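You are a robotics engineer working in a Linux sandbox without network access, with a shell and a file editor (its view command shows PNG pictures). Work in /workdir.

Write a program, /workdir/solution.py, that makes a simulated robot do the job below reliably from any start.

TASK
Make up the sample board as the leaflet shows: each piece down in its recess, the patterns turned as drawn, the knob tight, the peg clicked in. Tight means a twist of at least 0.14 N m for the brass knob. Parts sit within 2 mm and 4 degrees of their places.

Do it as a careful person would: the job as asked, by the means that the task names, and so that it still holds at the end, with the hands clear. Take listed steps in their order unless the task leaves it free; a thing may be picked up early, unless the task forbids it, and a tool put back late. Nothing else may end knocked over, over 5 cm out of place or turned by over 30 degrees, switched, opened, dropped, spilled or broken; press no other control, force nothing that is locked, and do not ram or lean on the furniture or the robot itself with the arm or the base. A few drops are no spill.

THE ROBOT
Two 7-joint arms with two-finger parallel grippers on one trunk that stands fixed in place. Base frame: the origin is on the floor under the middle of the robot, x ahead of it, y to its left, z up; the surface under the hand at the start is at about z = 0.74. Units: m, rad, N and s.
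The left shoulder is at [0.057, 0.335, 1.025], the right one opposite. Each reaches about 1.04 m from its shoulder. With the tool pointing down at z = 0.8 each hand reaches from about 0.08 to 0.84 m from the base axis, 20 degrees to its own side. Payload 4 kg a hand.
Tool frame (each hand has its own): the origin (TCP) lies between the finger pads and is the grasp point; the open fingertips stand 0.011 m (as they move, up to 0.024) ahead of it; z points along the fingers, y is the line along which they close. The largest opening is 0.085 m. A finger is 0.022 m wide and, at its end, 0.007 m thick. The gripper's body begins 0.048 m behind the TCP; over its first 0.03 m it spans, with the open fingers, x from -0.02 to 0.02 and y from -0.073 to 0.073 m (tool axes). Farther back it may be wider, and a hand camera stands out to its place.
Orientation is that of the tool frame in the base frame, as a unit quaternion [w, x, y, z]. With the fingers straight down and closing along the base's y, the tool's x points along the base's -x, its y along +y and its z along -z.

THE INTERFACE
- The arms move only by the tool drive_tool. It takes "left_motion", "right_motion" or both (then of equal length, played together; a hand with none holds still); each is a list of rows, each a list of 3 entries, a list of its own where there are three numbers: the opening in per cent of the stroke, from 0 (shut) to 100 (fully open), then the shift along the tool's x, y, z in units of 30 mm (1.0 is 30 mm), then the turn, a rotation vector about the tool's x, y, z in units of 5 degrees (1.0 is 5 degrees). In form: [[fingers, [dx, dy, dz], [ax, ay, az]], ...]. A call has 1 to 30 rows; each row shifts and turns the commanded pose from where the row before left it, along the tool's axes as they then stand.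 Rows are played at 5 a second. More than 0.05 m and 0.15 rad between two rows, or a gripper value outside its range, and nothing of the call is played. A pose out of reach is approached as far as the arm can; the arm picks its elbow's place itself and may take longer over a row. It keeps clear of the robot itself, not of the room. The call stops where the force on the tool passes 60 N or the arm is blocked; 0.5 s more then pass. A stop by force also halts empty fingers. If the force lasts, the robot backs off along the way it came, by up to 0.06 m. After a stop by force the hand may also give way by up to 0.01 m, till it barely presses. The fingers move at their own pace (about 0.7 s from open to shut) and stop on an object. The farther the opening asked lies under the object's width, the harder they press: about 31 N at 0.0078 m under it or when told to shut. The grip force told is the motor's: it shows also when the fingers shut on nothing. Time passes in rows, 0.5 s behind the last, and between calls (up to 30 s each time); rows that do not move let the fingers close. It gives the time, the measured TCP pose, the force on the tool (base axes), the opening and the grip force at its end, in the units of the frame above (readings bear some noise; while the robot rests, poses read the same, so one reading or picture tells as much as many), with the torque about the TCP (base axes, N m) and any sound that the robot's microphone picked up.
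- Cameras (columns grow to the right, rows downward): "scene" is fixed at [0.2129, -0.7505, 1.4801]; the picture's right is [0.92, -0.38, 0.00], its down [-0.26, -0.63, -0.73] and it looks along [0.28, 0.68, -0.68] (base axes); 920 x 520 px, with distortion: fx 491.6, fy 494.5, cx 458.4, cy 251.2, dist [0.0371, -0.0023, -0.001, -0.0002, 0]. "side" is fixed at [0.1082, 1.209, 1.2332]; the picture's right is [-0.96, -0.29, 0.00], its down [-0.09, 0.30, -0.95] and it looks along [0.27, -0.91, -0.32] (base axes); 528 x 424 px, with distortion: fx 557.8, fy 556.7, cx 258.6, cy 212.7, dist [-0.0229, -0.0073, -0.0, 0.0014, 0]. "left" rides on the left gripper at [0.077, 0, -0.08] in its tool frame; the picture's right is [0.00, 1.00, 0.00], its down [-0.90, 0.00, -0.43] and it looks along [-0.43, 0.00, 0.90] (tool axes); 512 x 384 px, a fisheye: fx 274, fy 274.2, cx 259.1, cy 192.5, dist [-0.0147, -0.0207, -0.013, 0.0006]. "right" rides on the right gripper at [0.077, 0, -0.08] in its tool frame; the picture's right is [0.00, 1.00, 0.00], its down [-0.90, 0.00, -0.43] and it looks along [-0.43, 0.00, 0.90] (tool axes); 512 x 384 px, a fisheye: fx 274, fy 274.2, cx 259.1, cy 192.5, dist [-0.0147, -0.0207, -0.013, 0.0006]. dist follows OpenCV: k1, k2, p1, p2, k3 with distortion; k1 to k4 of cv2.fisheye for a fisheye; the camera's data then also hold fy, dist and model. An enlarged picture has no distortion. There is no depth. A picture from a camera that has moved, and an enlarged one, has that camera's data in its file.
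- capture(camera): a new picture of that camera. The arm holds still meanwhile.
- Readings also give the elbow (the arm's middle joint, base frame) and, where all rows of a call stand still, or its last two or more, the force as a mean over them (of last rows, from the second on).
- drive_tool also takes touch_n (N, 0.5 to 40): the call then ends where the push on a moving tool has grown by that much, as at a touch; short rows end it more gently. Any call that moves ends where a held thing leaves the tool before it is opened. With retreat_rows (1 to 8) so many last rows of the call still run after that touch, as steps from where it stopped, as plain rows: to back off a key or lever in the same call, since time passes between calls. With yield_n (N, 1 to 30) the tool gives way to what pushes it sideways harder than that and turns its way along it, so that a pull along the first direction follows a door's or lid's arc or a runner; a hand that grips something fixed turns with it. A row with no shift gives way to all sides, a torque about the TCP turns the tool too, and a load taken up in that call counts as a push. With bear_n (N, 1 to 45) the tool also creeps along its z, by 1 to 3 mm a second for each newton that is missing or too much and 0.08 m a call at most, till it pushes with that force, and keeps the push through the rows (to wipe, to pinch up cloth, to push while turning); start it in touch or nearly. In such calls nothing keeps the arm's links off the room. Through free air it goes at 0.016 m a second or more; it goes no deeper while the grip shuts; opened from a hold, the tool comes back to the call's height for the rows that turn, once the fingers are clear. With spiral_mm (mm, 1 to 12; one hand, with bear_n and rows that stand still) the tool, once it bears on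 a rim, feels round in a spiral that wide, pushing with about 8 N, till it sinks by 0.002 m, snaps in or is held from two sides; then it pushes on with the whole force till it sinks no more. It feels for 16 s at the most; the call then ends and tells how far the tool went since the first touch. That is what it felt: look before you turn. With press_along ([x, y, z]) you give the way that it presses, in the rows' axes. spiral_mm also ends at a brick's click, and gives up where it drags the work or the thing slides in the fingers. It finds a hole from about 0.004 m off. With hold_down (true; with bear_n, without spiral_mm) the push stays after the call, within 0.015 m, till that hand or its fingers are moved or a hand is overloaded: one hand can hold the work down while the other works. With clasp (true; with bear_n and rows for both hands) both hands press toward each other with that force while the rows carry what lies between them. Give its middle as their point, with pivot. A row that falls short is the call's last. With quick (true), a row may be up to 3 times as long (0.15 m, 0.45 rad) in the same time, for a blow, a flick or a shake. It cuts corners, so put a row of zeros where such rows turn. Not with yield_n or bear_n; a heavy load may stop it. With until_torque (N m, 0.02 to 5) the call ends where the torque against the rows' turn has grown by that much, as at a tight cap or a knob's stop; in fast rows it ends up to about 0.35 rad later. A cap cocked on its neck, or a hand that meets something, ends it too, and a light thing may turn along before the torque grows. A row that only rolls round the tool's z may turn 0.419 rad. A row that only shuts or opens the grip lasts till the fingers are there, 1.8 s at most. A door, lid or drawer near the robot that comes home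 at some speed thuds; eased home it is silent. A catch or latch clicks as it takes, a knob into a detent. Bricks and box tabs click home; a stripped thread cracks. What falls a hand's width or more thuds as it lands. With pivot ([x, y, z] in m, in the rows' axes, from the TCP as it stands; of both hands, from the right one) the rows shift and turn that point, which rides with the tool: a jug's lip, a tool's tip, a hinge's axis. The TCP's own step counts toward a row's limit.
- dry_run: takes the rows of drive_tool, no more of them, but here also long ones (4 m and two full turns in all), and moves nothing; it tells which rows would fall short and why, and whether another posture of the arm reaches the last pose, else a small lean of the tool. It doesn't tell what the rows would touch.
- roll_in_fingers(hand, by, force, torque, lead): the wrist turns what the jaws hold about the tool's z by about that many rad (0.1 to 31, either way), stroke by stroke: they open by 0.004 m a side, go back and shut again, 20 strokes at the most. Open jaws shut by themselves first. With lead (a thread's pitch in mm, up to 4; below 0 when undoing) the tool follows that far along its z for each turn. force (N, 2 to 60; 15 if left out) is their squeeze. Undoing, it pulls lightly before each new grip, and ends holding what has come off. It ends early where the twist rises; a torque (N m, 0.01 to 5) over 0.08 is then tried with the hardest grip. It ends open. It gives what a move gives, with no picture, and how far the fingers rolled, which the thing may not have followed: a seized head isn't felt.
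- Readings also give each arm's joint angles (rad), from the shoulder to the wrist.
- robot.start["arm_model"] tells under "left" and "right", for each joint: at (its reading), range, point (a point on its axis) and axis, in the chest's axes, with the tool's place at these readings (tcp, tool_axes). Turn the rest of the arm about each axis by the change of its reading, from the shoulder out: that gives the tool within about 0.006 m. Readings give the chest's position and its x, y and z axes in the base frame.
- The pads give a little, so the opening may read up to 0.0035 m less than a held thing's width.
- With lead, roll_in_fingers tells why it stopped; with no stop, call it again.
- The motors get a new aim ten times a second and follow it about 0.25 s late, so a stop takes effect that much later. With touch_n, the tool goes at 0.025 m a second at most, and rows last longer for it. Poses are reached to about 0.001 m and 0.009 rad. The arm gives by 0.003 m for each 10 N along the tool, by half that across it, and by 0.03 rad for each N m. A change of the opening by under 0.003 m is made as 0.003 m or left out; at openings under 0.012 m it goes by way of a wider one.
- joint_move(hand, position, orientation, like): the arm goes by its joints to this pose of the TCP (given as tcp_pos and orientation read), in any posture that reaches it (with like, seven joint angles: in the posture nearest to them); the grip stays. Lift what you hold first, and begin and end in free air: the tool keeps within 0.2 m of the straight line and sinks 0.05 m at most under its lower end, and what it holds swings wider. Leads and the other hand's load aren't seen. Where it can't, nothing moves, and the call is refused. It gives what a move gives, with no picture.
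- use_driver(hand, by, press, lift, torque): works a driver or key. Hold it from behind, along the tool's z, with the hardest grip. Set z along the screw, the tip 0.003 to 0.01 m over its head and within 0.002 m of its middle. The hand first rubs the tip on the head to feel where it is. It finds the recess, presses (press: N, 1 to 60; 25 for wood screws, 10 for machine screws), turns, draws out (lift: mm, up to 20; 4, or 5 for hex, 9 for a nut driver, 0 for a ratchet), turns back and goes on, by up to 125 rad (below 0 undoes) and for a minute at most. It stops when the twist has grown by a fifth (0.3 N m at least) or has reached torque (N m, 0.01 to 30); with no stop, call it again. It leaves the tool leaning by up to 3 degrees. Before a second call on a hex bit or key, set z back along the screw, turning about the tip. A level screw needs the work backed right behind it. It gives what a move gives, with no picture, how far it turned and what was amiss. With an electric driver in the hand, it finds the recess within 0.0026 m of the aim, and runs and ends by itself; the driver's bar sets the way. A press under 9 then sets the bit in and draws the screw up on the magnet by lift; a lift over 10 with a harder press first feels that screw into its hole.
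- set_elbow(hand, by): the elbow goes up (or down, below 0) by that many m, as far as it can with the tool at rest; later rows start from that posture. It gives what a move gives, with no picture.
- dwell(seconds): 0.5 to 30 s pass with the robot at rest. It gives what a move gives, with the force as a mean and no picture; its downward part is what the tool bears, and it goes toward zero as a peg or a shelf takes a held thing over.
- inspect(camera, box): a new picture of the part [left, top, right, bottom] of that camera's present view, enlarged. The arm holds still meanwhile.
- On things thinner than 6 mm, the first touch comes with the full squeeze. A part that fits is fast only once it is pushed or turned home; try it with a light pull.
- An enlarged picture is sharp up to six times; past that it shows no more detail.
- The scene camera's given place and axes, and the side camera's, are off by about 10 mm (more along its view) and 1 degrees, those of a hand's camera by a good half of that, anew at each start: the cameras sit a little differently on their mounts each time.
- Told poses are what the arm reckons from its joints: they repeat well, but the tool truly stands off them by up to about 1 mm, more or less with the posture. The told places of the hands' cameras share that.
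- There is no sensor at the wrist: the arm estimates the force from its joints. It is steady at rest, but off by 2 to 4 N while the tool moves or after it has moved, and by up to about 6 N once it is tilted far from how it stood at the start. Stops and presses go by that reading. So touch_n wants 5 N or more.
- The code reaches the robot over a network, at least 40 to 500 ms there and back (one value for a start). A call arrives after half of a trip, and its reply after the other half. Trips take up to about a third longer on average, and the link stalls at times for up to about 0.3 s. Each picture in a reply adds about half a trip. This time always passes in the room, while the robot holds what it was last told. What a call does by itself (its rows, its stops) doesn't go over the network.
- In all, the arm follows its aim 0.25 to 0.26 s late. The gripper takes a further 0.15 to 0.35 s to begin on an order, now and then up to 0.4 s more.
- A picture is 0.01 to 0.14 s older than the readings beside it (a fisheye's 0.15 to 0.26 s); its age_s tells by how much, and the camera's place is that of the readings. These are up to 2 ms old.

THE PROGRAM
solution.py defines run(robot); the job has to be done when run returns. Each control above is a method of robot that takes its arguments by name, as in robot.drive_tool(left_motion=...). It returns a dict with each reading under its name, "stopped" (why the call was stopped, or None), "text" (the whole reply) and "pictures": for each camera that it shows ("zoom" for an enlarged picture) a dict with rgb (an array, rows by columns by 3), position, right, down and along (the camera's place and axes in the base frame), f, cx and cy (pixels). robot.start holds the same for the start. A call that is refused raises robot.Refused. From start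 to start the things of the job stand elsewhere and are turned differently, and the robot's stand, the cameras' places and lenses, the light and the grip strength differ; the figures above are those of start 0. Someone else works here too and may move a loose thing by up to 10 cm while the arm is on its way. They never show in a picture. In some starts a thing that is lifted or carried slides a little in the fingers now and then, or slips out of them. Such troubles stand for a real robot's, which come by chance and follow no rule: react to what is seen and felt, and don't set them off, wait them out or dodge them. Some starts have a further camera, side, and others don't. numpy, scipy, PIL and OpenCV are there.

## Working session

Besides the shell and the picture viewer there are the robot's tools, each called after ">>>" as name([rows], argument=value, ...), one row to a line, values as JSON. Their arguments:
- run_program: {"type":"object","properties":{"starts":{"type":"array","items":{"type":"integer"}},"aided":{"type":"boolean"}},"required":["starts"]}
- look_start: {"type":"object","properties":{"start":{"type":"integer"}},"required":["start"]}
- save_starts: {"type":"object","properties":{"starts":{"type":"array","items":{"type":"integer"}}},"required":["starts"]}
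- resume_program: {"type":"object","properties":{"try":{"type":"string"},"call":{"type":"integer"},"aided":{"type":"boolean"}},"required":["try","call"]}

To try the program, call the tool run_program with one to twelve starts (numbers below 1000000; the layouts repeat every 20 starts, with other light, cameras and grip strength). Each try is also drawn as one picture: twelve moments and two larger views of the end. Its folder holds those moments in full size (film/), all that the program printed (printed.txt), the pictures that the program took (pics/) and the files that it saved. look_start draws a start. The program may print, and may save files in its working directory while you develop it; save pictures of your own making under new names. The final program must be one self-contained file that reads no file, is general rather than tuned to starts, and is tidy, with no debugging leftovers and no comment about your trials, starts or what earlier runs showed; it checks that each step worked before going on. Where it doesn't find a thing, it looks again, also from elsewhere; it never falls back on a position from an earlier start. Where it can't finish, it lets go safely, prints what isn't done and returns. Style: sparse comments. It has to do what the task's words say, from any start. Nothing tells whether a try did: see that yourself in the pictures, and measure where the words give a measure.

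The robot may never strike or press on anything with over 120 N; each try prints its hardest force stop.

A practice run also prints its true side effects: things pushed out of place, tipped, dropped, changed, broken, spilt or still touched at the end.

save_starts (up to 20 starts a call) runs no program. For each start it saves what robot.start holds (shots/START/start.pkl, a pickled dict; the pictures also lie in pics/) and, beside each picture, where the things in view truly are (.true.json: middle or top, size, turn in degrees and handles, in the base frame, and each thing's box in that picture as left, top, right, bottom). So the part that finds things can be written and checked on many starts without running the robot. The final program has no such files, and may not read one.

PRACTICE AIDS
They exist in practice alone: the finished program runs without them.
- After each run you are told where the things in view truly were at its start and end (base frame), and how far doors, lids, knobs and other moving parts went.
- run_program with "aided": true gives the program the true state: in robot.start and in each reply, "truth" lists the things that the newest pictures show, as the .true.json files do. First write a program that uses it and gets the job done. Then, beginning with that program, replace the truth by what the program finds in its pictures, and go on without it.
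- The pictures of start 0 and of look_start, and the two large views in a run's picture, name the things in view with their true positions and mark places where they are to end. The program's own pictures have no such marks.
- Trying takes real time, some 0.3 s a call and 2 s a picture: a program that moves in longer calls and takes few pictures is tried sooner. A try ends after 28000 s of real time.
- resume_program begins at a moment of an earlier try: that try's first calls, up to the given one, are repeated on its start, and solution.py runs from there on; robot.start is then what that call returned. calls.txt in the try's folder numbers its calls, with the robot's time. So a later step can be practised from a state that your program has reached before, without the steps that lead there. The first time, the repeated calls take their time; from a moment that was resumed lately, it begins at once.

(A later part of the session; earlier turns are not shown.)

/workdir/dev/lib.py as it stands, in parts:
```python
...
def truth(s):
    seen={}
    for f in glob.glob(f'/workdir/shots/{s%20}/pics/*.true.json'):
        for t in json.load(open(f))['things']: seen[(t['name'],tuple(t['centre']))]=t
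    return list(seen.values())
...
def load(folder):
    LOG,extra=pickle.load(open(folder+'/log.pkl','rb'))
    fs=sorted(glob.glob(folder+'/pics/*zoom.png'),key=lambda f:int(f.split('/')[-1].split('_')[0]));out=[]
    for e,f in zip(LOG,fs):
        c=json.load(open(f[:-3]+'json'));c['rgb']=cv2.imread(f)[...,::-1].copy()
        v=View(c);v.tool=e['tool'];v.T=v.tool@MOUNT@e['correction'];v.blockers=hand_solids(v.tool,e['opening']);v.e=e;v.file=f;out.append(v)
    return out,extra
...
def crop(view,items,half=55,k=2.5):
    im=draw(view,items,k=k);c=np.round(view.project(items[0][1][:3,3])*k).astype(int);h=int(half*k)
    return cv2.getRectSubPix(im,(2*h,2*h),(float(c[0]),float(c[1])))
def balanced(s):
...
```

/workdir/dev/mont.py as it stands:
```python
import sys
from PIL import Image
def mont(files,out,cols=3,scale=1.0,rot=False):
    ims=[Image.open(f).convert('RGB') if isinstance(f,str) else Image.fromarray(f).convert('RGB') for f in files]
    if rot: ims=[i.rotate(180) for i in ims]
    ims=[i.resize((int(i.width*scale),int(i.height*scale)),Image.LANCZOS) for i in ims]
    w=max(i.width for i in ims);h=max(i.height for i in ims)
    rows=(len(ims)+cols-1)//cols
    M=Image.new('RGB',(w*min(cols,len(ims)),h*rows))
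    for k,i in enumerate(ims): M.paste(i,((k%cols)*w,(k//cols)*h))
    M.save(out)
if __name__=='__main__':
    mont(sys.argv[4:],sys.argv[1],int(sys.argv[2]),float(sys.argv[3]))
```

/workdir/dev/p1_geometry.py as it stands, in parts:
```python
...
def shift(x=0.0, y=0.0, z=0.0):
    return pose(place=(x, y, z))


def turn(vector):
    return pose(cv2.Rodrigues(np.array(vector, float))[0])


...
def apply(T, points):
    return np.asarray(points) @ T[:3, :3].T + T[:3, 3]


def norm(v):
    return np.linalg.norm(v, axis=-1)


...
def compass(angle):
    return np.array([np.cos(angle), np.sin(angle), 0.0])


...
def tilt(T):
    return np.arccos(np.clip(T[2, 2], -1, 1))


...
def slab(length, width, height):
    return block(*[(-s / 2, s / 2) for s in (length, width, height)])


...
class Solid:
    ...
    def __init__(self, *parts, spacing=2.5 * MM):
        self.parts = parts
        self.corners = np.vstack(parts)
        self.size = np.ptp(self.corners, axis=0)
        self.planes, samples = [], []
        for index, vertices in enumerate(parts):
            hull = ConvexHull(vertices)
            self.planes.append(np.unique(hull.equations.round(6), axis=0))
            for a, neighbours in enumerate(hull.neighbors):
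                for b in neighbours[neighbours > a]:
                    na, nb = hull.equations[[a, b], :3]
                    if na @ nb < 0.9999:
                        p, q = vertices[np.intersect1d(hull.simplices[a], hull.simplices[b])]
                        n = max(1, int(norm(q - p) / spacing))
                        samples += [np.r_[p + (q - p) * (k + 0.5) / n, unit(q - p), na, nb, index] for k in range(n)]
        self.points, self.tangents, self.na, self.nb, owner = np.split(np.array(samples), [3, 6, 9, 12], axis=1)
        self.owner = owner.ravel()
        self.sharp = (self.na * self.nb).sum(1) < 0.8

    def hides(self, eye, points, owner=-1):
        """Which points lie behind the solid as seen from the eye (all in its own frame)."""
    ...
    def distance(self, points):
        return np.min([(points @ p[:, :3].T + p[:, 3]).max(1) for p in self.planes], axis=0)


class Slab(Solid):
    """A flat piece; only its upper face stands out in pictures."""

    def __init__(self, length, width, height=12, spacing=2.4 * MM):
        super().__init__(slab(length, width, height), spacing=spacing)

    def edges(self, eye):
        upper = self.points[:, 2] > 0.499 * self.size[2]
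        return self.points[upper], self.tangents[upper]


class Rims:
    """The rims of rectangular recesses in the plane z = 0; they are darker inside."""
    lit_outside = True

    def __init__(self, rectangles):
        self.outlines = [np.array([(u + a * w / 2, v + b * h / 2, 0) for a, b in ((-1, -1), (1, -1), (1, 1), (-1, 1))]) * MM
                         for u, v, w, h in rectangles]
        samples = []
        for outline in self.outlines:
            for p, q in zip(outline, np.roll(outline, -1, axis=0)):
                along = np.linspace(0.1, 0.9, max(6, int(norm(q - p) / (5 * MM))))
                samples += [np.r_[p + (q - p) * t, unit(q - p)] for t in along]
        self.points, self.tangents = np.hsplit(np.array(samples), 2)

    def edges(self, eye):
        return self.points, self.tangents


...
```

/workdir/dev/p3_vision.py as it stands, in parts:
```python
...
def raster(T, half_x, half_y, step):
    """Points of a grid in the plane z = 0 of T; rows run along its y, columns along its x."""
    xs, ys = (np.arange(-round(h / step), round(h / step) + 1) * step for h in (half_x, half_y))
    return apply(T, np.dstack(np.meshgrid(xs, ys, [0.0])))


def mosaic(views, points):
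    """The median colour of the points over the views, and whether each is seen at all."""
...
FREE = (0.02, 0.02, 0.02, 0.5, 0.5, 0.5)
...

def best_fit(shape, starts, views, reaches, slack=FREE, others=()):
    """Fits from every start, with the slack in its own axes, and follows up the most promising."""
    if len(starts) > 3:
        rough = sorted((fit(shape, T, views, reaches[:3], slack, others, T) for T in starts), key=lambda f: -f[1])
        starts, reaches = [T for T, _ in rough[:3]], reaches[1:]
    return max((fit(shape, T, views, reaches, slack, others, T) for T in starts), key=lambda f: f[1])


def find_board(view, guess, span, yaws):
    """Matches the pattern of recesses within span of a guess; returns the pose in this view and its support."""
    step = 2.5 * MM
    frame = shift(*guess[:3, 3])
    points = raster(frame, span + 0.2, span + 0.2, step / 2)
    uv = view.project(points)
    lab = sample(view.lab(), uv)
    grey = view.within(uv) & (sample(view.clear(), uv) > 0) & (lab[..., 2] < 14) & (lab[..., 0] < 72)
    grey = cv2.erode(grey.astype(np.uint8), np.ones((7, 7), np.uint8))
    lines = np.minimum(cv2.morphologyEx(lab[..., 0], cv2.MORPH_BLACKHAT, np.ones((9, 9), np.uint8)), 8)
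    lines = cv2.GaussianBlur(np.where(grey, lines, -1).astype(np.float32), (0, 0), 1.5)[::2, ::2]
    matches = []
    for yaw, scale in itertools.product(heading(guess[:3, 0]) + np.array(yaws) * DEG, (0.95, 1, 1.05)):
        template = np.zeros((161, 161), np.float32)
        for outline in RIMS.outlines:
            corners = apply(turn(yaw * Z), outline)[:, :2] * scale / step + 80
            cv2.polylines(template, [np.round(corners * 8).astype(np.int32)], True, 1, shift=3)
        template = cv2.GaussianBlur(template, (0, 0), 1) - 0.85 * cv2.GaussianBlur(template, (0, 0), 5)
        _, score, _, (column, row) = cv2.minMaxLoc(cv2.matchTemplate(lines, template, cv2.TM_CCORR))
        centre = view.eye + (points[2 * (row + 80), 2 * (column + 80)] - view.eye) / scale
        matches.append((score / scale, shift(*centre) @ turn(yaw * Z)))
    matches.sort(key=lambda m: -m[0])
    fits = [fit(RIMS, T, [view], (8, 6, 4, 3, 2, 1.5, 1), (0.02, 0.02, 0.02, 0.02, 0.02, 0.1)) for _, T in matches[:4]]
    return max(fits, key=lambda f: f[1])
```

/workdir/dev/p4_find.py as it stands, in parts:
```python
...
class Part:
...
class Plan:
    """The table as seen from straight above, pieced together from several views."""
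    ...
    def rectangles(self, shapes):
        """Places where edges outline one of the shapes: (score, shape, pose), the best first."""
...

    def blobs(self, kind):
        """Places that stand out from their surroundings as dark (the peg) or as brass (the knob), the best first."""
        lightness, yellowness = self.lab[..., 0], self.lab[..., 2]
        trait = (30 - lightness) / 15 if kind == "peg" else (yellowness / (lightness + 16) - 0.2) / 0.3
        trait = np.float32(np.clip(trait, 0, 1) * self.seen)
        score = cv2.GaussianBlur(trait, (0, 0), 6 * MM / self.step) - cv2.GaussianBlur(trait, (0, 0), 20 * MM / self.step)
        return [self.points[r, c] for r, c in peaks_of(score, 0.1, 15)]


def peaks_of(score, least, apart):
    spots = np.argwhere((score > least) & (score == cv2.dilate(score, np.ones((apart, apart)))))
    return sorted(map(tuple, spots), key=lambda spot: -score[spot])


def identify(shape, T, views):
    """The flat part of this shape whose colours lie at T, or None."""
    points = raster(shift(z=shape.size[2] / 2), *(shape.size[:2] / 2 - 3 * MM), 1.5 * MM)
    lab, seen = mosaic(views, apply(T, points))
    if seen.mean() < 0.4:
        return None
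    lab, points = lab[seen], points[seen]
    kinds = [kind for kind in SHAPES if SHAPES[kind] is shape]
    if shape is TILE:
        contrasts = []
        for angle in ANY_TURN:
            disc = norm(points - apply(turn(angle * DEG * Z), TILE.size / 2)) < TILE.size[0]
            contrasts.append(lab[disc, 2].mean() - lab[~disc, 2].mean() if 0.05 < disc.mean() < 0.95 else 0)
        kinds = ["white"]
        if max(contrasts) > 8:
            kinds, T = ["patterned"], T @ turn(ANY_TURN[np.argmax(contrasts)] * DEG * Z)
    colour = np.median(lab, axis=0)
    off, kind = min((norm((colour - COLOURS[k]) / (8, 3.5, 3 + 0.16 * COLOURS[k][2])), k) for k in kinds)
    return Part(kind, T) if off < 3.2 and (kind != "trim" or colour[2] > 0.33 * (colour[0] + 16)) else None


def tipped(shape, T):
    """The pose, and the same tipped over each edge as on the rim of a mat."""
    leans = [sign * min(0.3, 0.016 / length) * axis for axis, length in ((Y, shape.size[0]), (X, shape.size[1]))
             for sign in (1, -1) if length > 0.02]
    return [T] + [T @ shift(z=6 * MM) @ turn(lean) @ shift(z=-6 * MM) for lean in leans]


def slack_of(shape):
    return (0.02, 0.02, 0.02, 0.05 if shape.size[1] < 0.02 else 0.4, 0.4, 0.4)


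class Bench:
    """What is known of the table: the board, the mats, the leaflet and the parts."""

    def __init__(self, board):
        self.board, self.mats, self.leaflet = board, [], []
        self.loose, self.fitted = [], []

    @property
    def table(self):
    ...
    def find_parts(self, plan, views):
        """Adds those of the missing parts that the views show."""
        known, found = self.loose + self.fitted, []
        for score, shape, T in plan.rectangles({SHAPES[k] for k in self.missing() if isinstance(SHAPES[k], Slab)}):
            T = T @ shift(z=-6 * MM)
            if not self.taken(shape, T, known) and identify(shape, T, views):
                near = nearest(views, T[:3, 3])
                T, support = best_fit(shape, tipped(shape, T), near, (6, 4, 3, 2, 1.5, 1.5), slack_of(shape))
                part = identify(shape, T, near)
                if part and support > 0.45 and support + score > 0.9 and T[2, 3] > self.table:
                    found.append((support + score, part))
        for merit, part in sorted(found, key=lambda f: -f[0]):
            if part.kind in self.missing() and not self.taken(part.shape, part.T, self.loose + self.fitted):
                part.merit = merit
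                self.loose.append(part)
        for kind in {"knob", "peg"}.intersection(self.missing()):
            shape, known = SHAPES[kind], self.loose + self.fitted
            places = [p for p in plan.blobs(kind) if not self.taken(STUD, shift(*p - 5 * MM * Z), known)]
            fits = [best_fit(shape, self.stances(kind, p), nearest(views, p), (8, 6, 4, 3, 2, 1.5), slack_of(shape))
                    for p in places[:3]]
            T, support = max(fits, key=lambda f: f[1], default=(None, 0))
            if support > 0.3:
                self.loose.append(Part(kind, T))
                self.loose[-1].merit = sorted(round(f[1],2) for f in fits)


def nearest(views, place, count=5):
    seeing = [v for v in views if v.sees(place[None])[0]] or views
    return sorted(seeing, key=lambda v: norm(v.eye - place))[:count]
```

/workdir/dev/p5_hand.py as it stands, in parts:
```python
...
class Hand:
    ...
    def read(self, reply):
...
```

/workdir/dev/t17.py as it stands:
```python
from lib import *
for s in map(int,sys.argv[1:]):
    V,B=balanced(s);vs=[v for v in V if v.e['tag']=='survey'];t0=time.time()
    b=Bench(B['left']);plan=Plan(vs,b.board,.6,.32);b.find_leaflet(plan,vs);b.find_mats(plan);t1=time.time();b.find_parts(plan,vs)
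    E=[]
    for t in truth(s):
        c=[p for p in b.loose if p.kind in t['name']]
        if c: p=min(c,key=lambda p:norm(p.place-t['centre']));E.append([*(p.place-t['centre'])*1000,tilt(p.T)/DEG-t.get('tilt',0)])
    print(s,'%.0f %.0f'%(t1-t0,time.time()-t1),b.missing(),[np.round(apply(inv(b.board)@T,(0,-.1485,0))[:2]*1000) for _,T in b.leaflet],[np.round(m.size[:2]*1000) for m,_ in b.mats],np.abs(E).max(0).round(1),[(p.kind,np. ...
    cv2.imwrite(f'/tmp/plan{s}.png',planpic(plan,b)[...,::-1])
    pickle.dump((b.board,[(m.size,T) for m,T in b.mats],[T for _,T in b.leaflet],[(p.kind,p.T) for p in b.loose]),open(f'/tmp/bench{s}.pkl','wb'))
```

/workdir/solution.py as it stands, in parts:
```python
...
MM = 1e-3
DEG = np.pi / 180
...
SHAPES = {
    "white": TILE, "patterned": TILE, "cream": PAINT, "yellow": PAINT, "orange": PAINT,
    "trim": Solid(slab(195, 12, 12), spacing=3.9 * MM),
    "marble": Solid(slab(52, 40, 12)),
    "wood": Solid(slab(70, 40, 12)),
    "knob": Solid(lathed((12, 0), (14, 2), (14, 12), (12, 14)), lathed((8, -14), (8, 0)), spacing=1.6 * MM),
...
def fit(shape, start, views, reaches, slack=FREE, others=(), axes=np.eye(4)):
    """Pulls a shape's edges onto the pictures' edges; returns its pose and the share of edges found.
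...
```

View /workdir/pics/a.png

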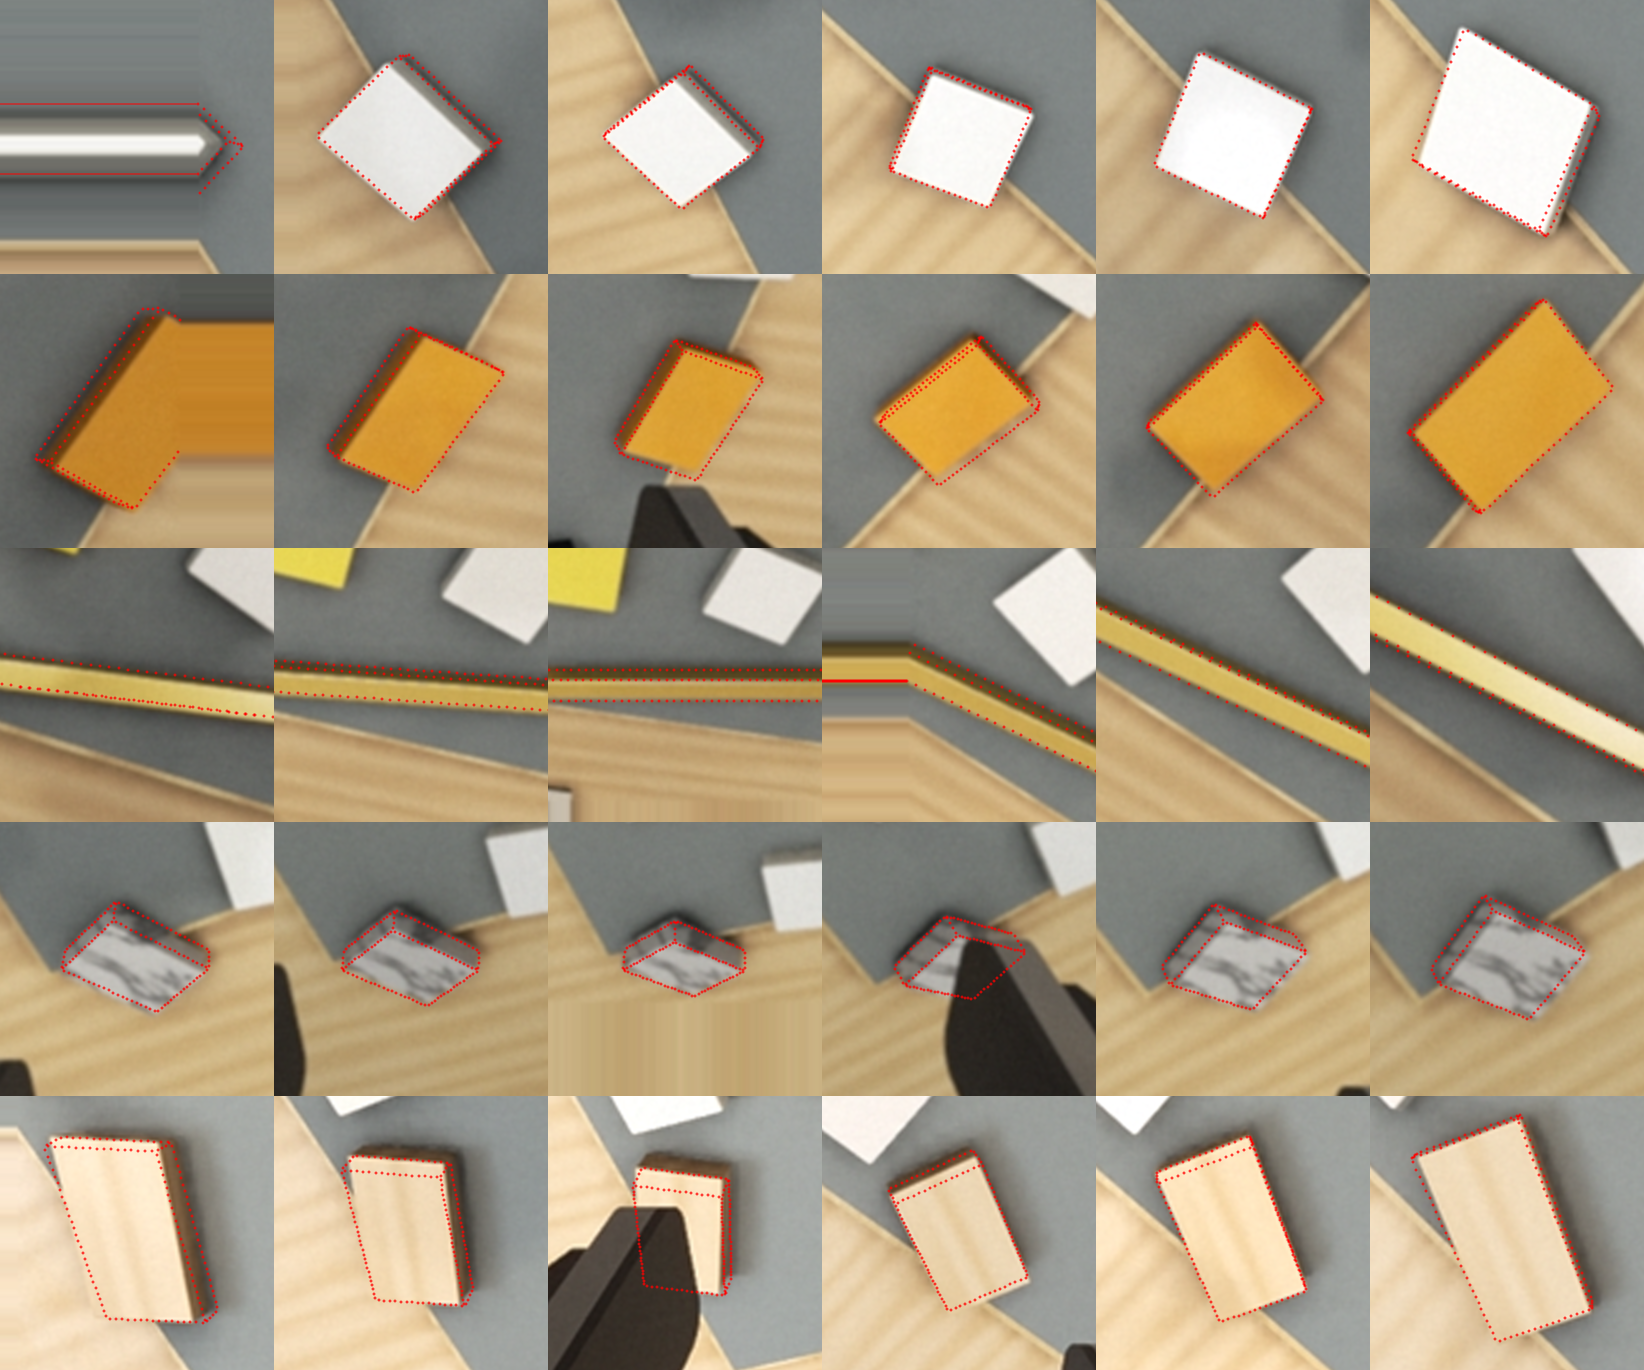

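```bash
cd /workdir/dev && export OMP_NUM_THREADS=1 OPENBLAS_NUM_THREADS=1 && sed -i 's/+ p\[:, 3\]).max(1) for p in self.planes/+ p[:, 3]).max(-1) for p in self.planes/' p1_geometry.py
time (python3 t17.py $(seq 0 9) > /tmp/o1 & python3 t17.py $(seq 10 19) > /tmp/o2; wait); cat /tmp/o1 /tmp/o2 | sed 's/array//g'; python3 mont.py ../pics/a.png 2 1 /tmp/plan{0,1,3,4,7,8}.png
```

```text
0 2 12 [] [([-27., 215.])] [([263., 293.]), ([292., 260.])] [3.5 3.3 2.3 1.4] [('peg', [0.22, 0.26, 0.46]), ('knob', [0.19, 0.21, 0.47])]
1 2 11 ['trim'] [([ 28., 248.])] [([263., 292.]), ([289., 265.])] [2.5 1.  2.2 1.6] [('peg', [0.16, 0.23, 0.4]), ('knob', [0.15, 0.2, 0.67])]
2 2 11 ['orange'] [([-13., 242.])] [([292., 264.]), ([263., 291.])] [1.5 2.2 1.8 3.1] [('peg', [0.28, 0.42, 0.47]), ('knob', [0.18, 0.19, 0.49])]
3 2 9 [] [([  7., 233.])] [([265., 293.]), ([291., 264.])] [ 2.2  1.1  1.7 12.1] [('peg', [0.17, 0.3, 0.46]), ('knob', [0.16, 0.23, 0.63])]
4 2 9 ['peg'] [([-37., 190.])] [([291., 264.]), ([264., 292.])] [ 1.6  1.6  2.6 10.7] [('wood', 1.12), ('knob', [0.17, 0.24, 0.53])]
5 2 12 ['trim'] [([104., 193.])] [([290., 264.]), ([266., 291.])] [1.1 1.1 1.2 1.2] [('peg', [0.2, 0.31, 0.6]), ('knob', [0.25, 0.25, 0.58])]
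6 2 10 [] [([-38., 181.])] [([292., 265.]), ([265., 292.])] [1.4 0.9 1.7 4.6] [('peg', [0.2, 0.3, 0.54]), ('knob', [0.16, 0.19, 0.57])]
7 2 12 [] [([-58., 188.])] [([262., 292.]), ([265., 292.])] [ 2.6  1.   2.8 17.4] [('peg', [0.18, 0.23, 0.52]), ('knob', [0.15, 0.22, 0.48])]
8 2 11 ['knob'] [([-29., 172.])] [([291., 265.]), ([293., 263.])] [2.1 0.9 1.8 6.1] [('peg', [0.16, 0.18, 0.52])]
9 2 10 ['knob'] [([ 60., 189.])] [([262., 292.]), ([293., 264.])] [ 2.1  1.   2.8 11.9] [('wood', 1.02), ('peg', [0.16, 0.24, 0.57])]
10 2 9 [] [([ -1., 214.])] [([264., 291.]), ([262., 293.])] [2.2 1.4 5.3 5.6] [('wood', 1.16), ('knob', [0.21, 0.22, 0.35]), ('peg', [0.19, 0.27, 0.37])]
11 1 9 [] [([ -5., 249.])] [([293., 264.]), ([262., 292.])] [ 3.1  1.9  4.3 15.8] [('knob', [0.17, 0.18, 0.54]), ('peg', [0.17, 0.21, 0.39])]
12 2 11 ['peg'] [([ 59., 225.])] [([288., 264.]), ([293., 265.])] [ 1.7  0.8  2.9 15.4] [('knob', [0.25, 0.28, 0.65])]
13 2 10 [] [([-81., 196.])] [([291., 264.]), ([263., 292.])] [0.5 1.2 2.2 2.8] [('knob', [0.21, 0.22, 0.44]), ('peg', [0.22, 0.23, 0.32])]
14 2 10 [] [([-12., 220.])] [([292., 265.]), ([293., 264.])] [ 1.2  2.7  2.5 18.8] [('knob', [0.17, 0.21, 0.68]), ('peg', [0.19, 0.23, 0.52])]
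15 2 11 [] [([  0., 214.])] [([264., 287.]), ([265., 292.])] [1.5 1.6 3.  2.4] [('knob', [0.17, 0.23, 0.54]), ('peg', [0.17, 0.19, 0.57])]
16 2 9 ['wood'] [([ -9., 214.])] [([291., 266.]), ([291., 262.])] [2.  1.3 3.3 1.4] [('knob', [0.13, 0.21, 0.35]), ('peg', [0.2, 0.3, 0.53])]
17 2 9 [] [([ 70., 217.])] [([263., 292.]), ([293., 264.])] [ 2.3  2.2  2.5 13.4] [('knob', [0.15, 0.2, 0.46]), ('peg', [0.16, 0.18, 0.53])]
18 2 10 [] [([-80., 220.])] [([294., 265.]), ([264., 292.])] [0.7 0.9 2.6 2. ] [('knob', [0.14, 0.31, 0.34]), ('peg', [0.24, 0.28, 0.53])]
19 2 10 [] [([ -7., 195.])] [([290., 264.]), ([292., 264.])] [ 1.1  1.7  2.5 17.7] [('knob', [0.19, 0.22, 0.72]), ('peg', [0.16, 0.17, 0.57])]
real	2m5.688s
user	3m55.775s
sys	0m1.688s
```

```bash
cd /workdir/dev && python3 mont.py ../pics/a.png 2 1 /tmp/plan{1,2,4,5,8,9,12,16}.png
```

```text
(no output)
```

View /workdir/pics/a.png

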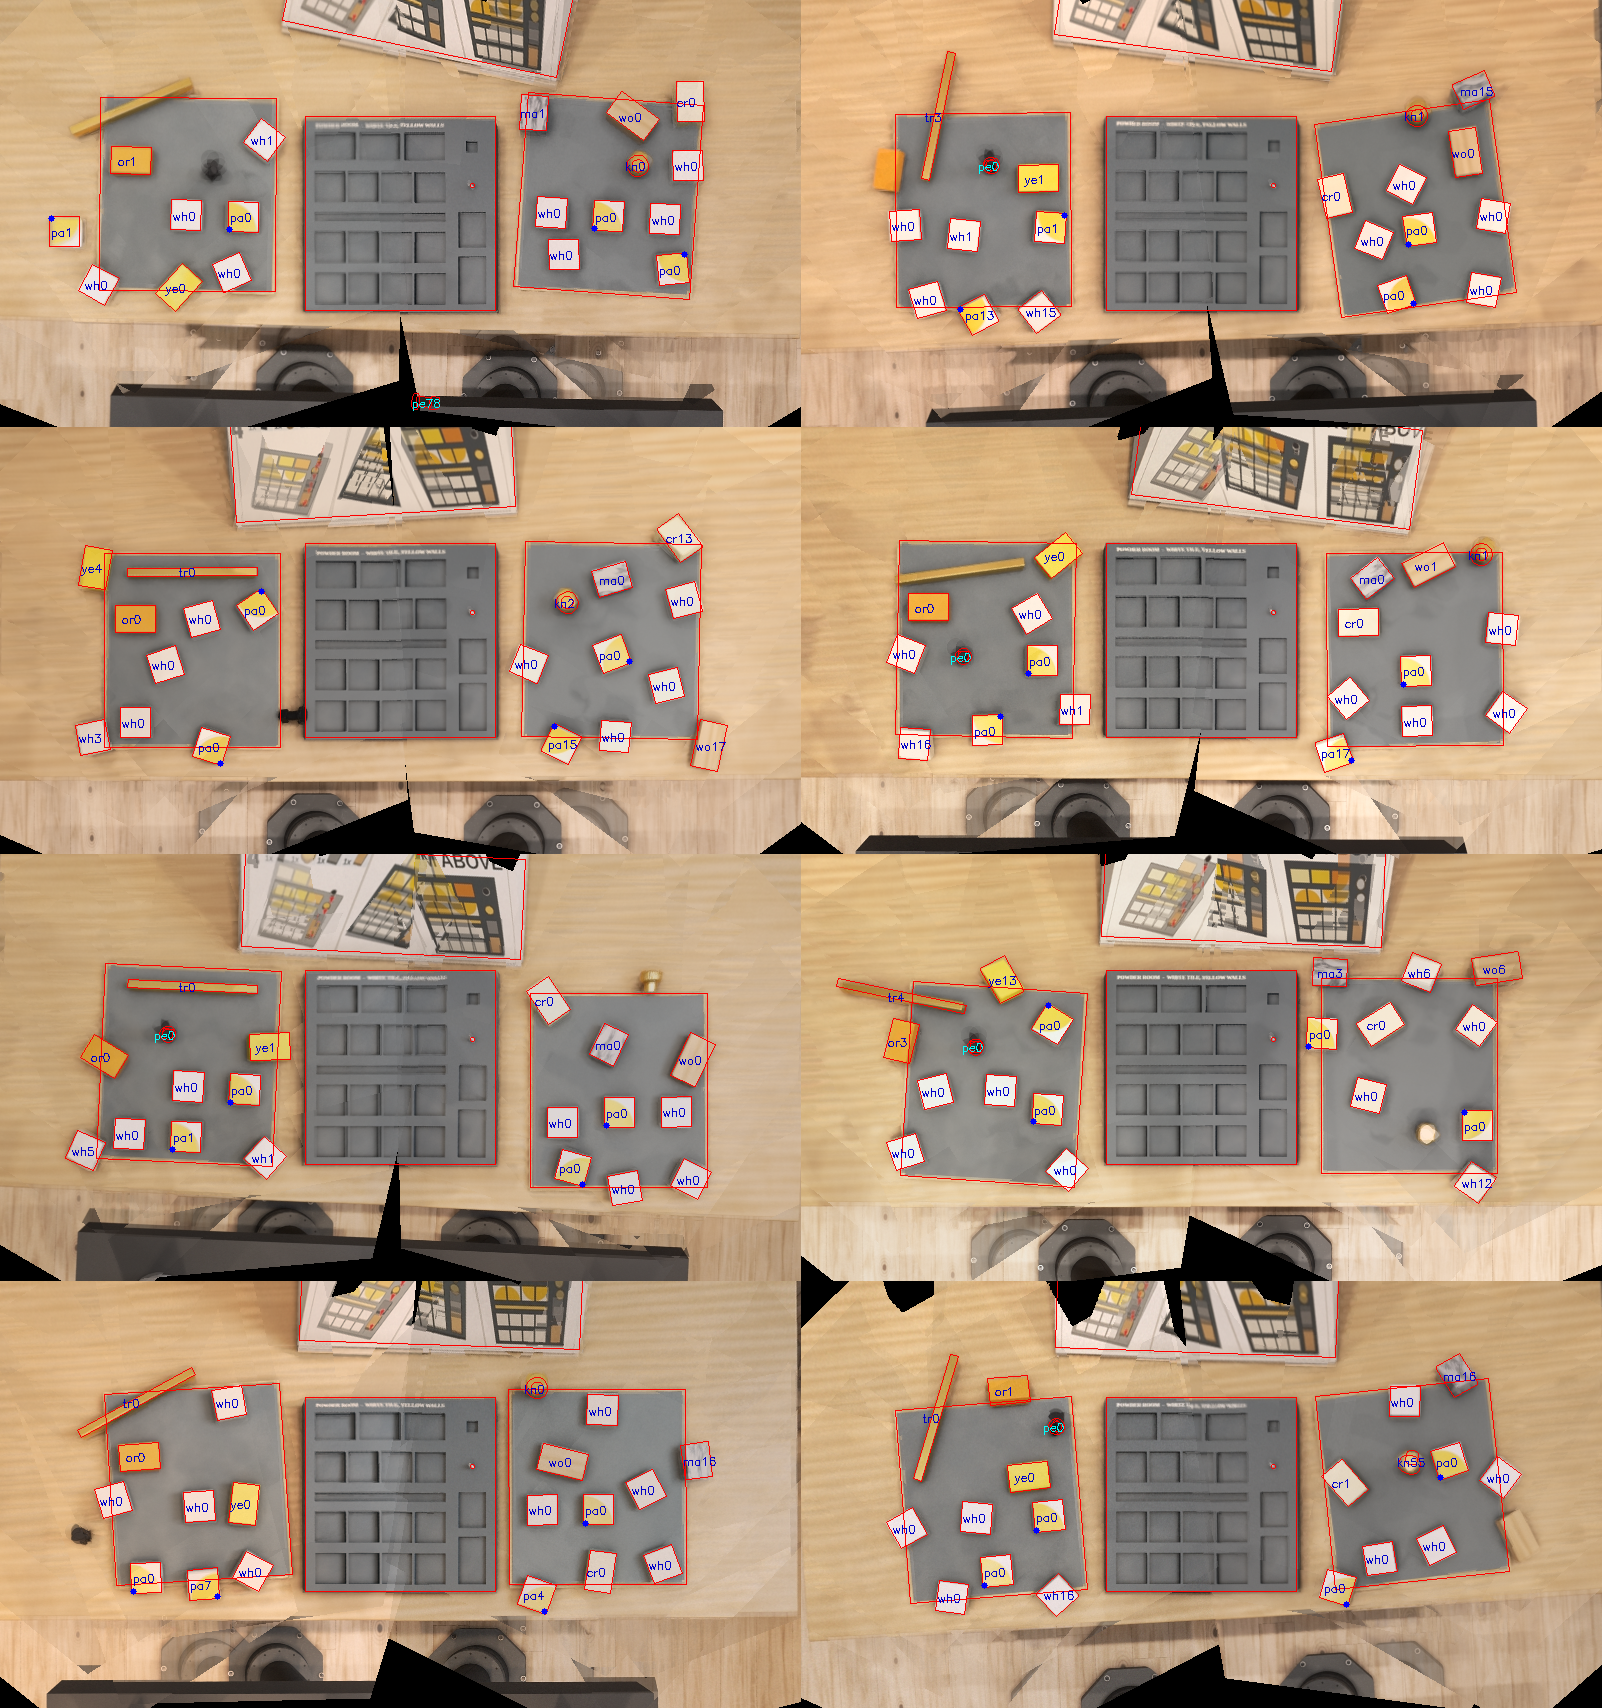

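```bash
cd /workdir/dev && export OMP_NUM_THREADS=1 OPENBLAS_NUM_THREADS=1 && cat > t18.py <<'E'
from lib import *
for s,kind,uv in ((16,'orange',(-289,158)),(2,'orange',(-470,66)),(12,'patterned',(205,-150)),(1,'trim',(-400,160)),(5,'trim',(-360,100)),(16,'wood',(477,-65))):
    V,B=balanced(s);vs=[v for v in V if v.e['tag']=='survey'];shape=SHAPES[kind]
    F=B['left']@shift(*np.array(uv)*MM);plan=Plan(vs,F,.13,.13)
    for score,_,T in plan.rectangles([shape]):
        if norm((T-F)[:3,3])>.03: continue
        T=T@shift(z=-.006);near=nearest(vs,T[:3,3])
        lab,seen=mosaic(vs,raster(T@shift(z=.006),*(shape.size[:2]/2-.003),.0015))
        print(s,kind,round(score,2),np.median(lab[seen],0),bool(identify(shape,T,vs)))
        for G in tipped(shape,T):
            o=[]
            for r in ((6,4,3),(6,4,3,2,1.5,1.5),(6,6,4,4,3,3,2,2,1.5,1.5)):
                R,sup=fit(shape,G,near,r,slack_of(shape),axes=G);o+=['|',round(tilt(R)/DEG),round(R[2,3]*1000),round(sup,2)]
            print('   ',*o)
E
python3 t18.py
```

```text
16 orange 0.75 [63.   11.94 54.67] True
    | 1 749 0.87 | 1 749 0.78 | 1 749 0.78
    | 1 749 0.87 | 1 749 0.78 | 1 749 0.78
    | 1 749 0.87 | 1 749 0.78 | 1 749 0.78
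    | 1 749 0.87 | 1 749 0.78 | 1 749 0.78
    | 1 749 0.87 | 1 749 0.78 | 1 749 0.78
2 orange 0.79 [65.33 20.91 59.69] True
    | 3 752 0.87 | 3 752 0.79 | 3 752 0.79
    | 2 751 0.87 | 3 752 0.79 | 3 752 0.79
    | 3 752 0.87 | 3 752 0.79 | 3 752 0.79
    | 3 751 0.87 | 3 752 0.79 | 3 752 0.79
    | 3 752 0.87 | 3 752 0.79 | 3 752 0.79
12 patterned 0.71 [72.02  0.47 28.63] True
    | 4 750 0.85 | 4 751 0.77 | 4 751 0.78
    | 4 749 0.85 | 5 751 0.77 | 5 751 0.77
    | 4 750 0.86 | 4 751 0.78 | 4 751 0.78
    | 5 750 0.85 | 5 751 0.78 | 6 751 0.78
    | 2 749 0.86 | 3 750 0.77 | 3 751 0.77
1 trim 0.64 [63.52  4.06 39.19] True
    | 0 751 0.87 | 1 750 0.79 | 1 750 0.79
    | 8 744 0.54 | 8 743 0.38 | 2 743 0.73
    | 0 751 0.87 | 1 750 0.79 | 1 750 0.79
5 trim 0.69 [40.24  2.81 26.84] True
    | 0 753 0.37 | 1 753 0.22 | 1 752 0.21
    | 4 752 0.35 | 2 750 0.19 | 2 748 0.58
    | 4 748 0.36 | 4 747 0.21 | 3 747 0.21
5 trim 0.44 [48.46  0.2   2.56] False
    | 4 748 0.19 | 4 749 0.11 | 4 749 0.11
    | 5 753 0.19 | 5 753 0.11 | 5 752 0.11
    | 1 750 0.18 | 2 749 0.1 | 1 747 0.11
5 trim 0.39 [48.79  2.7  22.35] True
    | 0 753 0.17 | 0 753 0.09 | 0 753 0.1
    | 1 753 0.17 | 0 752 0.09 | 0 753 0.1
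    | 1 753 0.16 | 1 753 0.09 | 1 753 0.09
16 wood 0.4 [63.28  5.45 23.47] True
    | 12 751 0.44 | 12 751 0.32 | 10 752 0.49
    | 11 753 0.53 | 10 752 0.47 | 10 752 0.48
    | 10 750 0.34 | 10 750 0.22 | 8 749 0.22
    | 14 753 0.34 | 13 752 0.21 | 13 751 0.21
    | 15 752 0.42 | 15 752 0.31 | 10 752 0.48
```

```bash
cd /workdir/dev && export OMP_NUM_THREADS=1 OPENBLAS_NUM_THREADS=1 && cat > t19.py <<'E'
from lib import *
ims=[]
for s,kind,uv in ((16,'orange',(-289,158)),(12,'patterned',(205,-150)),(5,'trim',(-360,100))):
    V,B=balanced(s);vs=[v for v in V if v.e['tag']=='survey'];shape=SHAPES[kind]
    F=B['left']@shift(*np.array(uv)*MM);plan=Plan(vs,F,.13,.13)
    for score,_,T in plan.rectangles([shape]):
        if norm((T-F)[:3,3])>.03: continue
        T=T@shift(z=-.006);near=nearest(vs,T[:3,3])
        R,sup=fit(shape,T,near,(6,4,3,2,1.5,1.5),slack_of(shape),axes=T)
        print(R,[t for t in truth(s) if norm(R[:3,3]-t['centre'])<.02])
        ims+=[crop(v,[(shape,R)]) for v in near];break
mont(ims,'/workdir/pics/a.png',5)
E
python3 t19.py
```

```text
[[ 0.03  1.    0.02  0.79]
 [-1.    0.03 -0.    0.33]
 [-0.   -0.02  1.    0.75]
 [ 0.    0.    0.    1.  ]] []
[[ 0.94  0.34  0.02  0.31]
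 [-0.33  0.94 -0.08 -0.28]
 [-0.04  0.07  1.    0.75]
 [ 0.    0.    0.    1.  ]] [{'name': 'patterned tile', 'centre': [0.316, -0.28, 0.752], 'size': [0.045, 0.045, 0.012], 'yaw': -20.0, 'tilt': 14, 'foot_top_z': [0.74, 0.765], 'box': [17, 64, 41, 101]}]
[[ 0.21  0.98  0.    0.59]
 [-0.98  0.21  0.01  0.3 ]
 [ 0.01 -0.    1.    0.75]
 [ 0.    0.    0.    1.  ]] [{'name': 'brass trim', 'centre': [0.591, 0.301, 0.755], 'size': [0.195, 0.012, 0.012], 'yaw': 98.0, 'tilt': 0, 'foot_top_z': [0.749, 0.761], 'box': [259, 168, 385, 194]}]
```

View /workdir/pics/a.png

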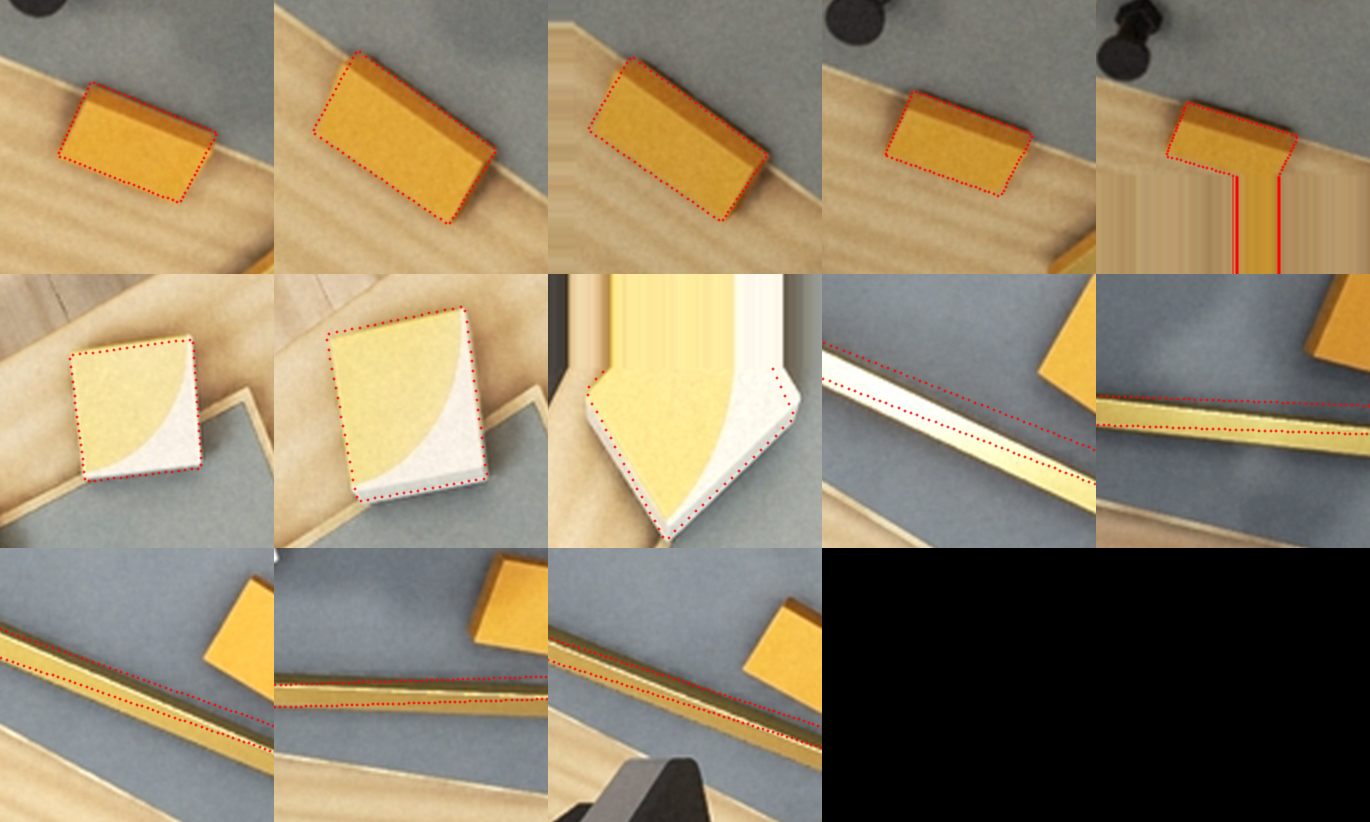

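```bash
cd /workdir/dev && export OMP_NUM_THREADS=1 OPENBLAS_NUM_THREADS=1 && python3 - <<'E'
s=open('p1_geometry.py').read()
a=s.index('class Slab');b=s.index('class Rims')
s=s[:a]+'''class Slab(Solid):
    """A flat piece. A lit side face merges with its top in a picture, a shaded one with its shadow."""

    def __init__(self, length, width, height=12, spacing=2.4 * MM):
        super().__init__(slab(length, width, height), spacing=spacing)
        self.contours = [Contour(self, lit) for lit in itertools.product((0, 1), (0, 1), (1,))]


class Contour:
    """The line round those faces of a slab that are lit, given by the axes that they face along."""
    lit_outside = False

    def __init__(self, solid, lit):
        self.solid, self.lit = solid, lit

    def edges(self, eye):
        s = self.solid
        a, b = ((((eye - s.points) * n).sum(1) > 0) & (np.abs(n) @ self.lit > 0.5) for n in (s.na, s.nb))
        return s.points[a != b], s.tangents[a != b]


'''+s[b:]
s=s.replace('''        self.sharp = (self.na * self.nb).sum(1) < 0.8
''','''        self.sharp = (self.na * self.nb).sum(1) < 0.8
        self.contours = [self]
''')
open('p1_geometry.py','w').write(s)
s=open('p3_vision.py').read()
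a=s.index('def best_fit');b=s.index('def find_board')
s=s[:a]+'''def best_fit(shape, starts, views, rough=(6, 4, 3, 2), fine=(2, 1.5, 1.2), slack=FREE, others=()):
    """Fits each contour from every start, then all edges from the best. The slack is in the shape's own axes."""
    if shape.size[1] < 0.02:
        slack = np.minimum(slack, (1, 1, 1, 0.06, 1, 1))
    fits = [fit(contour, T, views, rough, slack, others, T) for contour in shape.contours for T in starts]
    unlike = []
    for T, _ in sorted(fits, key=lambda f: -f[1]):
        if all(norm(apply(T, shape.corners) - apply(U, shape.corners)).max() > 0.7 * MM for U in unlike):
            unlike.append(T)
    return max((fit(shape, T, views, fine, slack, others, T) for T in unlike[:4]), key=lambda f: f[1])


'''+s[b:]
open('p3_vision.py','w').write(s)
s=open('p4_find.py').read()
a=s.index('def tipped');b=s.index('class Bench')
s=s[:a]+'''def jiggled(T, by, angle):
    return [T] + [T @ shift(0, y) @ turn(a * Z) for y in (-by, by) for a in (-angle, angle)]


'''+s[b:]
s=s.replace("best_fit(shape, tipped(shape, T), near, (6, 4, 3, 2, 1.5, 1.5), slack_of(shape))","best_fit(shape, [T] if score > 0.7 and shape.size[0] < 0.1 else jiggled(T, 4 * MM, 3 * DEG), near)")
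s=s.replace("(8, 6, 4, 3, 2, 1.5), slack_of(shape))","(8, 6, 4, 3), (3, 2, 1.5, 1.5))")
s=s.replace("support > 0.45 and support + score > 0.9","support > 0.35 and support + score > 0.8")
s=s.replace("(8, 3.5, 3 + 0.16 * COLOURS[k][2])","(8, 3 + 0.05 * COLOURS[k][2], 3 + 0.16 * COLOURS[k][2])")
s=s.replace("    return Part(kind, T) if off","    identify.colour=colour\n    return Part(kind, T) if off").replace("found.append((support + score, part))","found.append((support + score, part));part.colour=identify.colour")
a=s.index('    def blobs');b=s.index('def peaks_of')
s=s[:a]+'''    def blobs(self, radius, dark=False):
        """Places that differ from their surroundings all round, the plainest first."""
        r = radius / self.step
        relief = norm(cv2.morphologyEx(self.lab, cv2.MORPH_GRADIENT, np.ones((3, 3))))
        look = cv2.GaussianBlur(np.dstack([self.lab, relief]), (0, 0), r / 8)
        score = np.min([norm(look - np.roll(look, np.int32(r * compass(a)[:2]), (0, 1)))
                        for a in np.arange(0, 360, 15) * DEG], axis=0)
        score *= cv2.erode(np.uint8(self.seen), np.ones((21, 21))) * ((look[..., 0] < 30) == dark)
        return [self.points[spot] for spot in peaks_of(score, 5, 2 * int(r / 2) + 1)]


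'''+s[b:]
s=s.replace("plan.blobs(kind)",'plan.blobs(0.032, dark=kind == "peg")')
open('p4_find.py','w').write(s)
E
sed -i "s/\[(p.kind,p.T) for p in b.loose\])/[(p.kind,p.T,getattr(p,'colour',0)) for p in b.loose])/; s/b.missing(),.*np.abs(E)/b.missing(),np.abs(E)/; s/\[(p.kind,np.round(p.merit,2)/[(p.kind,round(tilt(p.T)\/DEG),np.round(p.merit,2)/" t17.py
time (python3 t17.py $(seq 0 9) > /tmp/o1 & python3 t17.py $(seq 10 19) > /tmp/o2; wait); cat /tmp/o1 /tmp/o2 | sed 's/array//g'; cat > t20.py <<'E'
from lib import *
for k in list(SHAPES)[:8]:
    C=np.array([c for s in range(20) for kk,T,c in pickle.load(open(f'/tmp/bench{s}.pkl','rb'))[3] if kk==k]);h=np.arctan2(C[:,2],C[:,1])/DEG
    print(k,C.mean(0),C.min(0),C.max(0),h.min().round(),h.max().round())
E
python3 t20.py
```

```text
0 2 18 [] [ 4.   3.5  7.1 16.6] [('knob', 1, [0.17, 0.21, 0.48]), ('peg', 1, [0.28, 0.3, 0.45])]
1 2 15 [] [3.7 2.5 7.9 4.5] [('patterned', 1, 1.18), ('knob', 1, [0.15, 0.24, 0.67]), ('peg', 0, [0.23, 0.29, 0.49])]
2 1 18 [] [1.8 3.3 3.2 7.7] [('marble', 15, 1.25), ('knob', 1, [0.13, 0.15, 0.49]), ('peg', 1, [0.2, 0.33, 0.48])]
3 2 14 [] [2.3 1.8 6.4 6.3] [('knob', 0, [0.21, 0.22, 0.64]), ('peg', 2, [0.22, 0.24, 0.47])]
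4 2 13 [] [1.9 1.7 4.9 9.9] [('wood', 18, 1.04), ('knob', 1, [0.18, 0.18, 0.53]), ('peg', 56, [0.26, 0.33, 0.44])]
5 1 18 [] [2.6 1.6 4.1 6.1] [('knob', 2, [0.14, 0.29, 0.54]), ('peg', 0, [0.25, 0.31, 0.6])]
6 2 14 [] [2.  1.1 2.2 6.2] [('knob', 11, [0.18, 0.21, 0.51]), ('peg', 1, [0.23, 0.34, 0.54])]
7 2 15 [] [2.8 1.1 9.  5.1] [('knob', 99, [0.17, 0.2, 0.37]), ('peg', 1, [0.31, 0.31, 0.53])]
8 2 13 ['knob'] [2.2 1.  4.2 8.3] [('peg', 0, [0.19, 0.26, 0.52])]
9 2 16 [] [3.3 1.6 2.2 3.3] [('marble', 3, 1.22), ('wood', 17, 1.13), ('knob', 1, [0.16, 0.37, 0.65]), ('peg', 1, [0.22, 0.32, 0.57])]
10 2 13 ['knob'] [2.4 1.3 8.5 9. ] [('wood', 13, 1.04), ('peg', 3, [0.22, 0.23, 0.45])]
11 1 15 [] [ 3.3  3.4  7.9 11.1] [('peg', 78, [0.26, 0.31, 0.4]), ('knob', 10, [0.21, 0.36, 0.54])]
12 1 16 ['knob'] [ 1.9  2.6  6.4 15.7] [('marble', 17, 1.14), ('peg', 0, [0.21, 0.25, 0.55])]
13 2 13 ['knob'] [1.  1.3 2.9 8.6] [('wood', 0, 1.24), ('peg', 80, [0.2, 0.27, 0.51])]
14 2 17 [] [ 3.6  2.9  7.9 23.4] [('peg', 0, [0.21, 0.32, 0.52]), ('knob', 1, [0.11, 0.18, 0.68])]
15 1 16 [] [1.6 1.2 2.5 5.7] [('peg', 0, [0.28, 0.34, 0.57]), ('knob', 2, [0.21, 0.3, 0.53])]
16 2 11 [] [1.8 1.1 3.  3.8] [('marble', 17, 1.17), ('wood', 12, 1.02), ('peg', 1, [0.24, 0.37, 0.52]), ('knob', 1, [0.15, 0.23, 0.45])]
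17 2 12 [] [2.7 3.3 2.  5.3] [('patterned', 14, 1.22), ('peg', 0, [0.18, 0.32, 0.53]), ('knob', 2, [0.21, 0.22, 0.46])]
18 1 14 [] [2.7 1.1 6.1 3.2] [('peg', 0, [0.26, 0.26, 0.53]), ('knob', 1, [0.17, 0.22, 0.45])]
19 2 14 [] [1.5 0.8 2.7 3.8] [('wood', 12, 1.2), ('peg', 82, [0.23, 0.29, 0.59]), ('knob', 1, [0.15, 0.36, 0.7])]
white [82.47  2.43  5.28] [70.45 -2.27 -1.16] [94.29  7.98 12.06] -159.0 133.0
patterned [77.68 -2.27 47.7 ] [68.91 -8.49 21.41] [87.37  2.78 67.55] 87.0 103.0
cream [81.02  1.01 12.42] [74.14 -2.4   5.84] [91.46  4.11 23.72] 58.0 102.0
yellow [77.12 -5.11 55.63] [70.04 -9.73 39.97] [82.17 -1.26 70.21] 91.0 104.0
orange [65.56 12.29 55.48] [60.67  6.06 48.72] [71.65 21.04 61.3 ] 71.0 83.0
trim [64.01  4.91 41.24] [47.79 -2.13 32.86] [79.16  9.62 45.91] 75.0 94.0
marble [68.07  2.57  3.14] [60.15  1.54  1.38] [75.22  3.49  5.61] 27.0 72.0
wood [68.45  5.4  23.48] [62.4   3.   15.53] [74.95  9.16 29.27] 72.0 82.0
real	2m53.666s
user	5m29.237s
sys	0m1.856s
```

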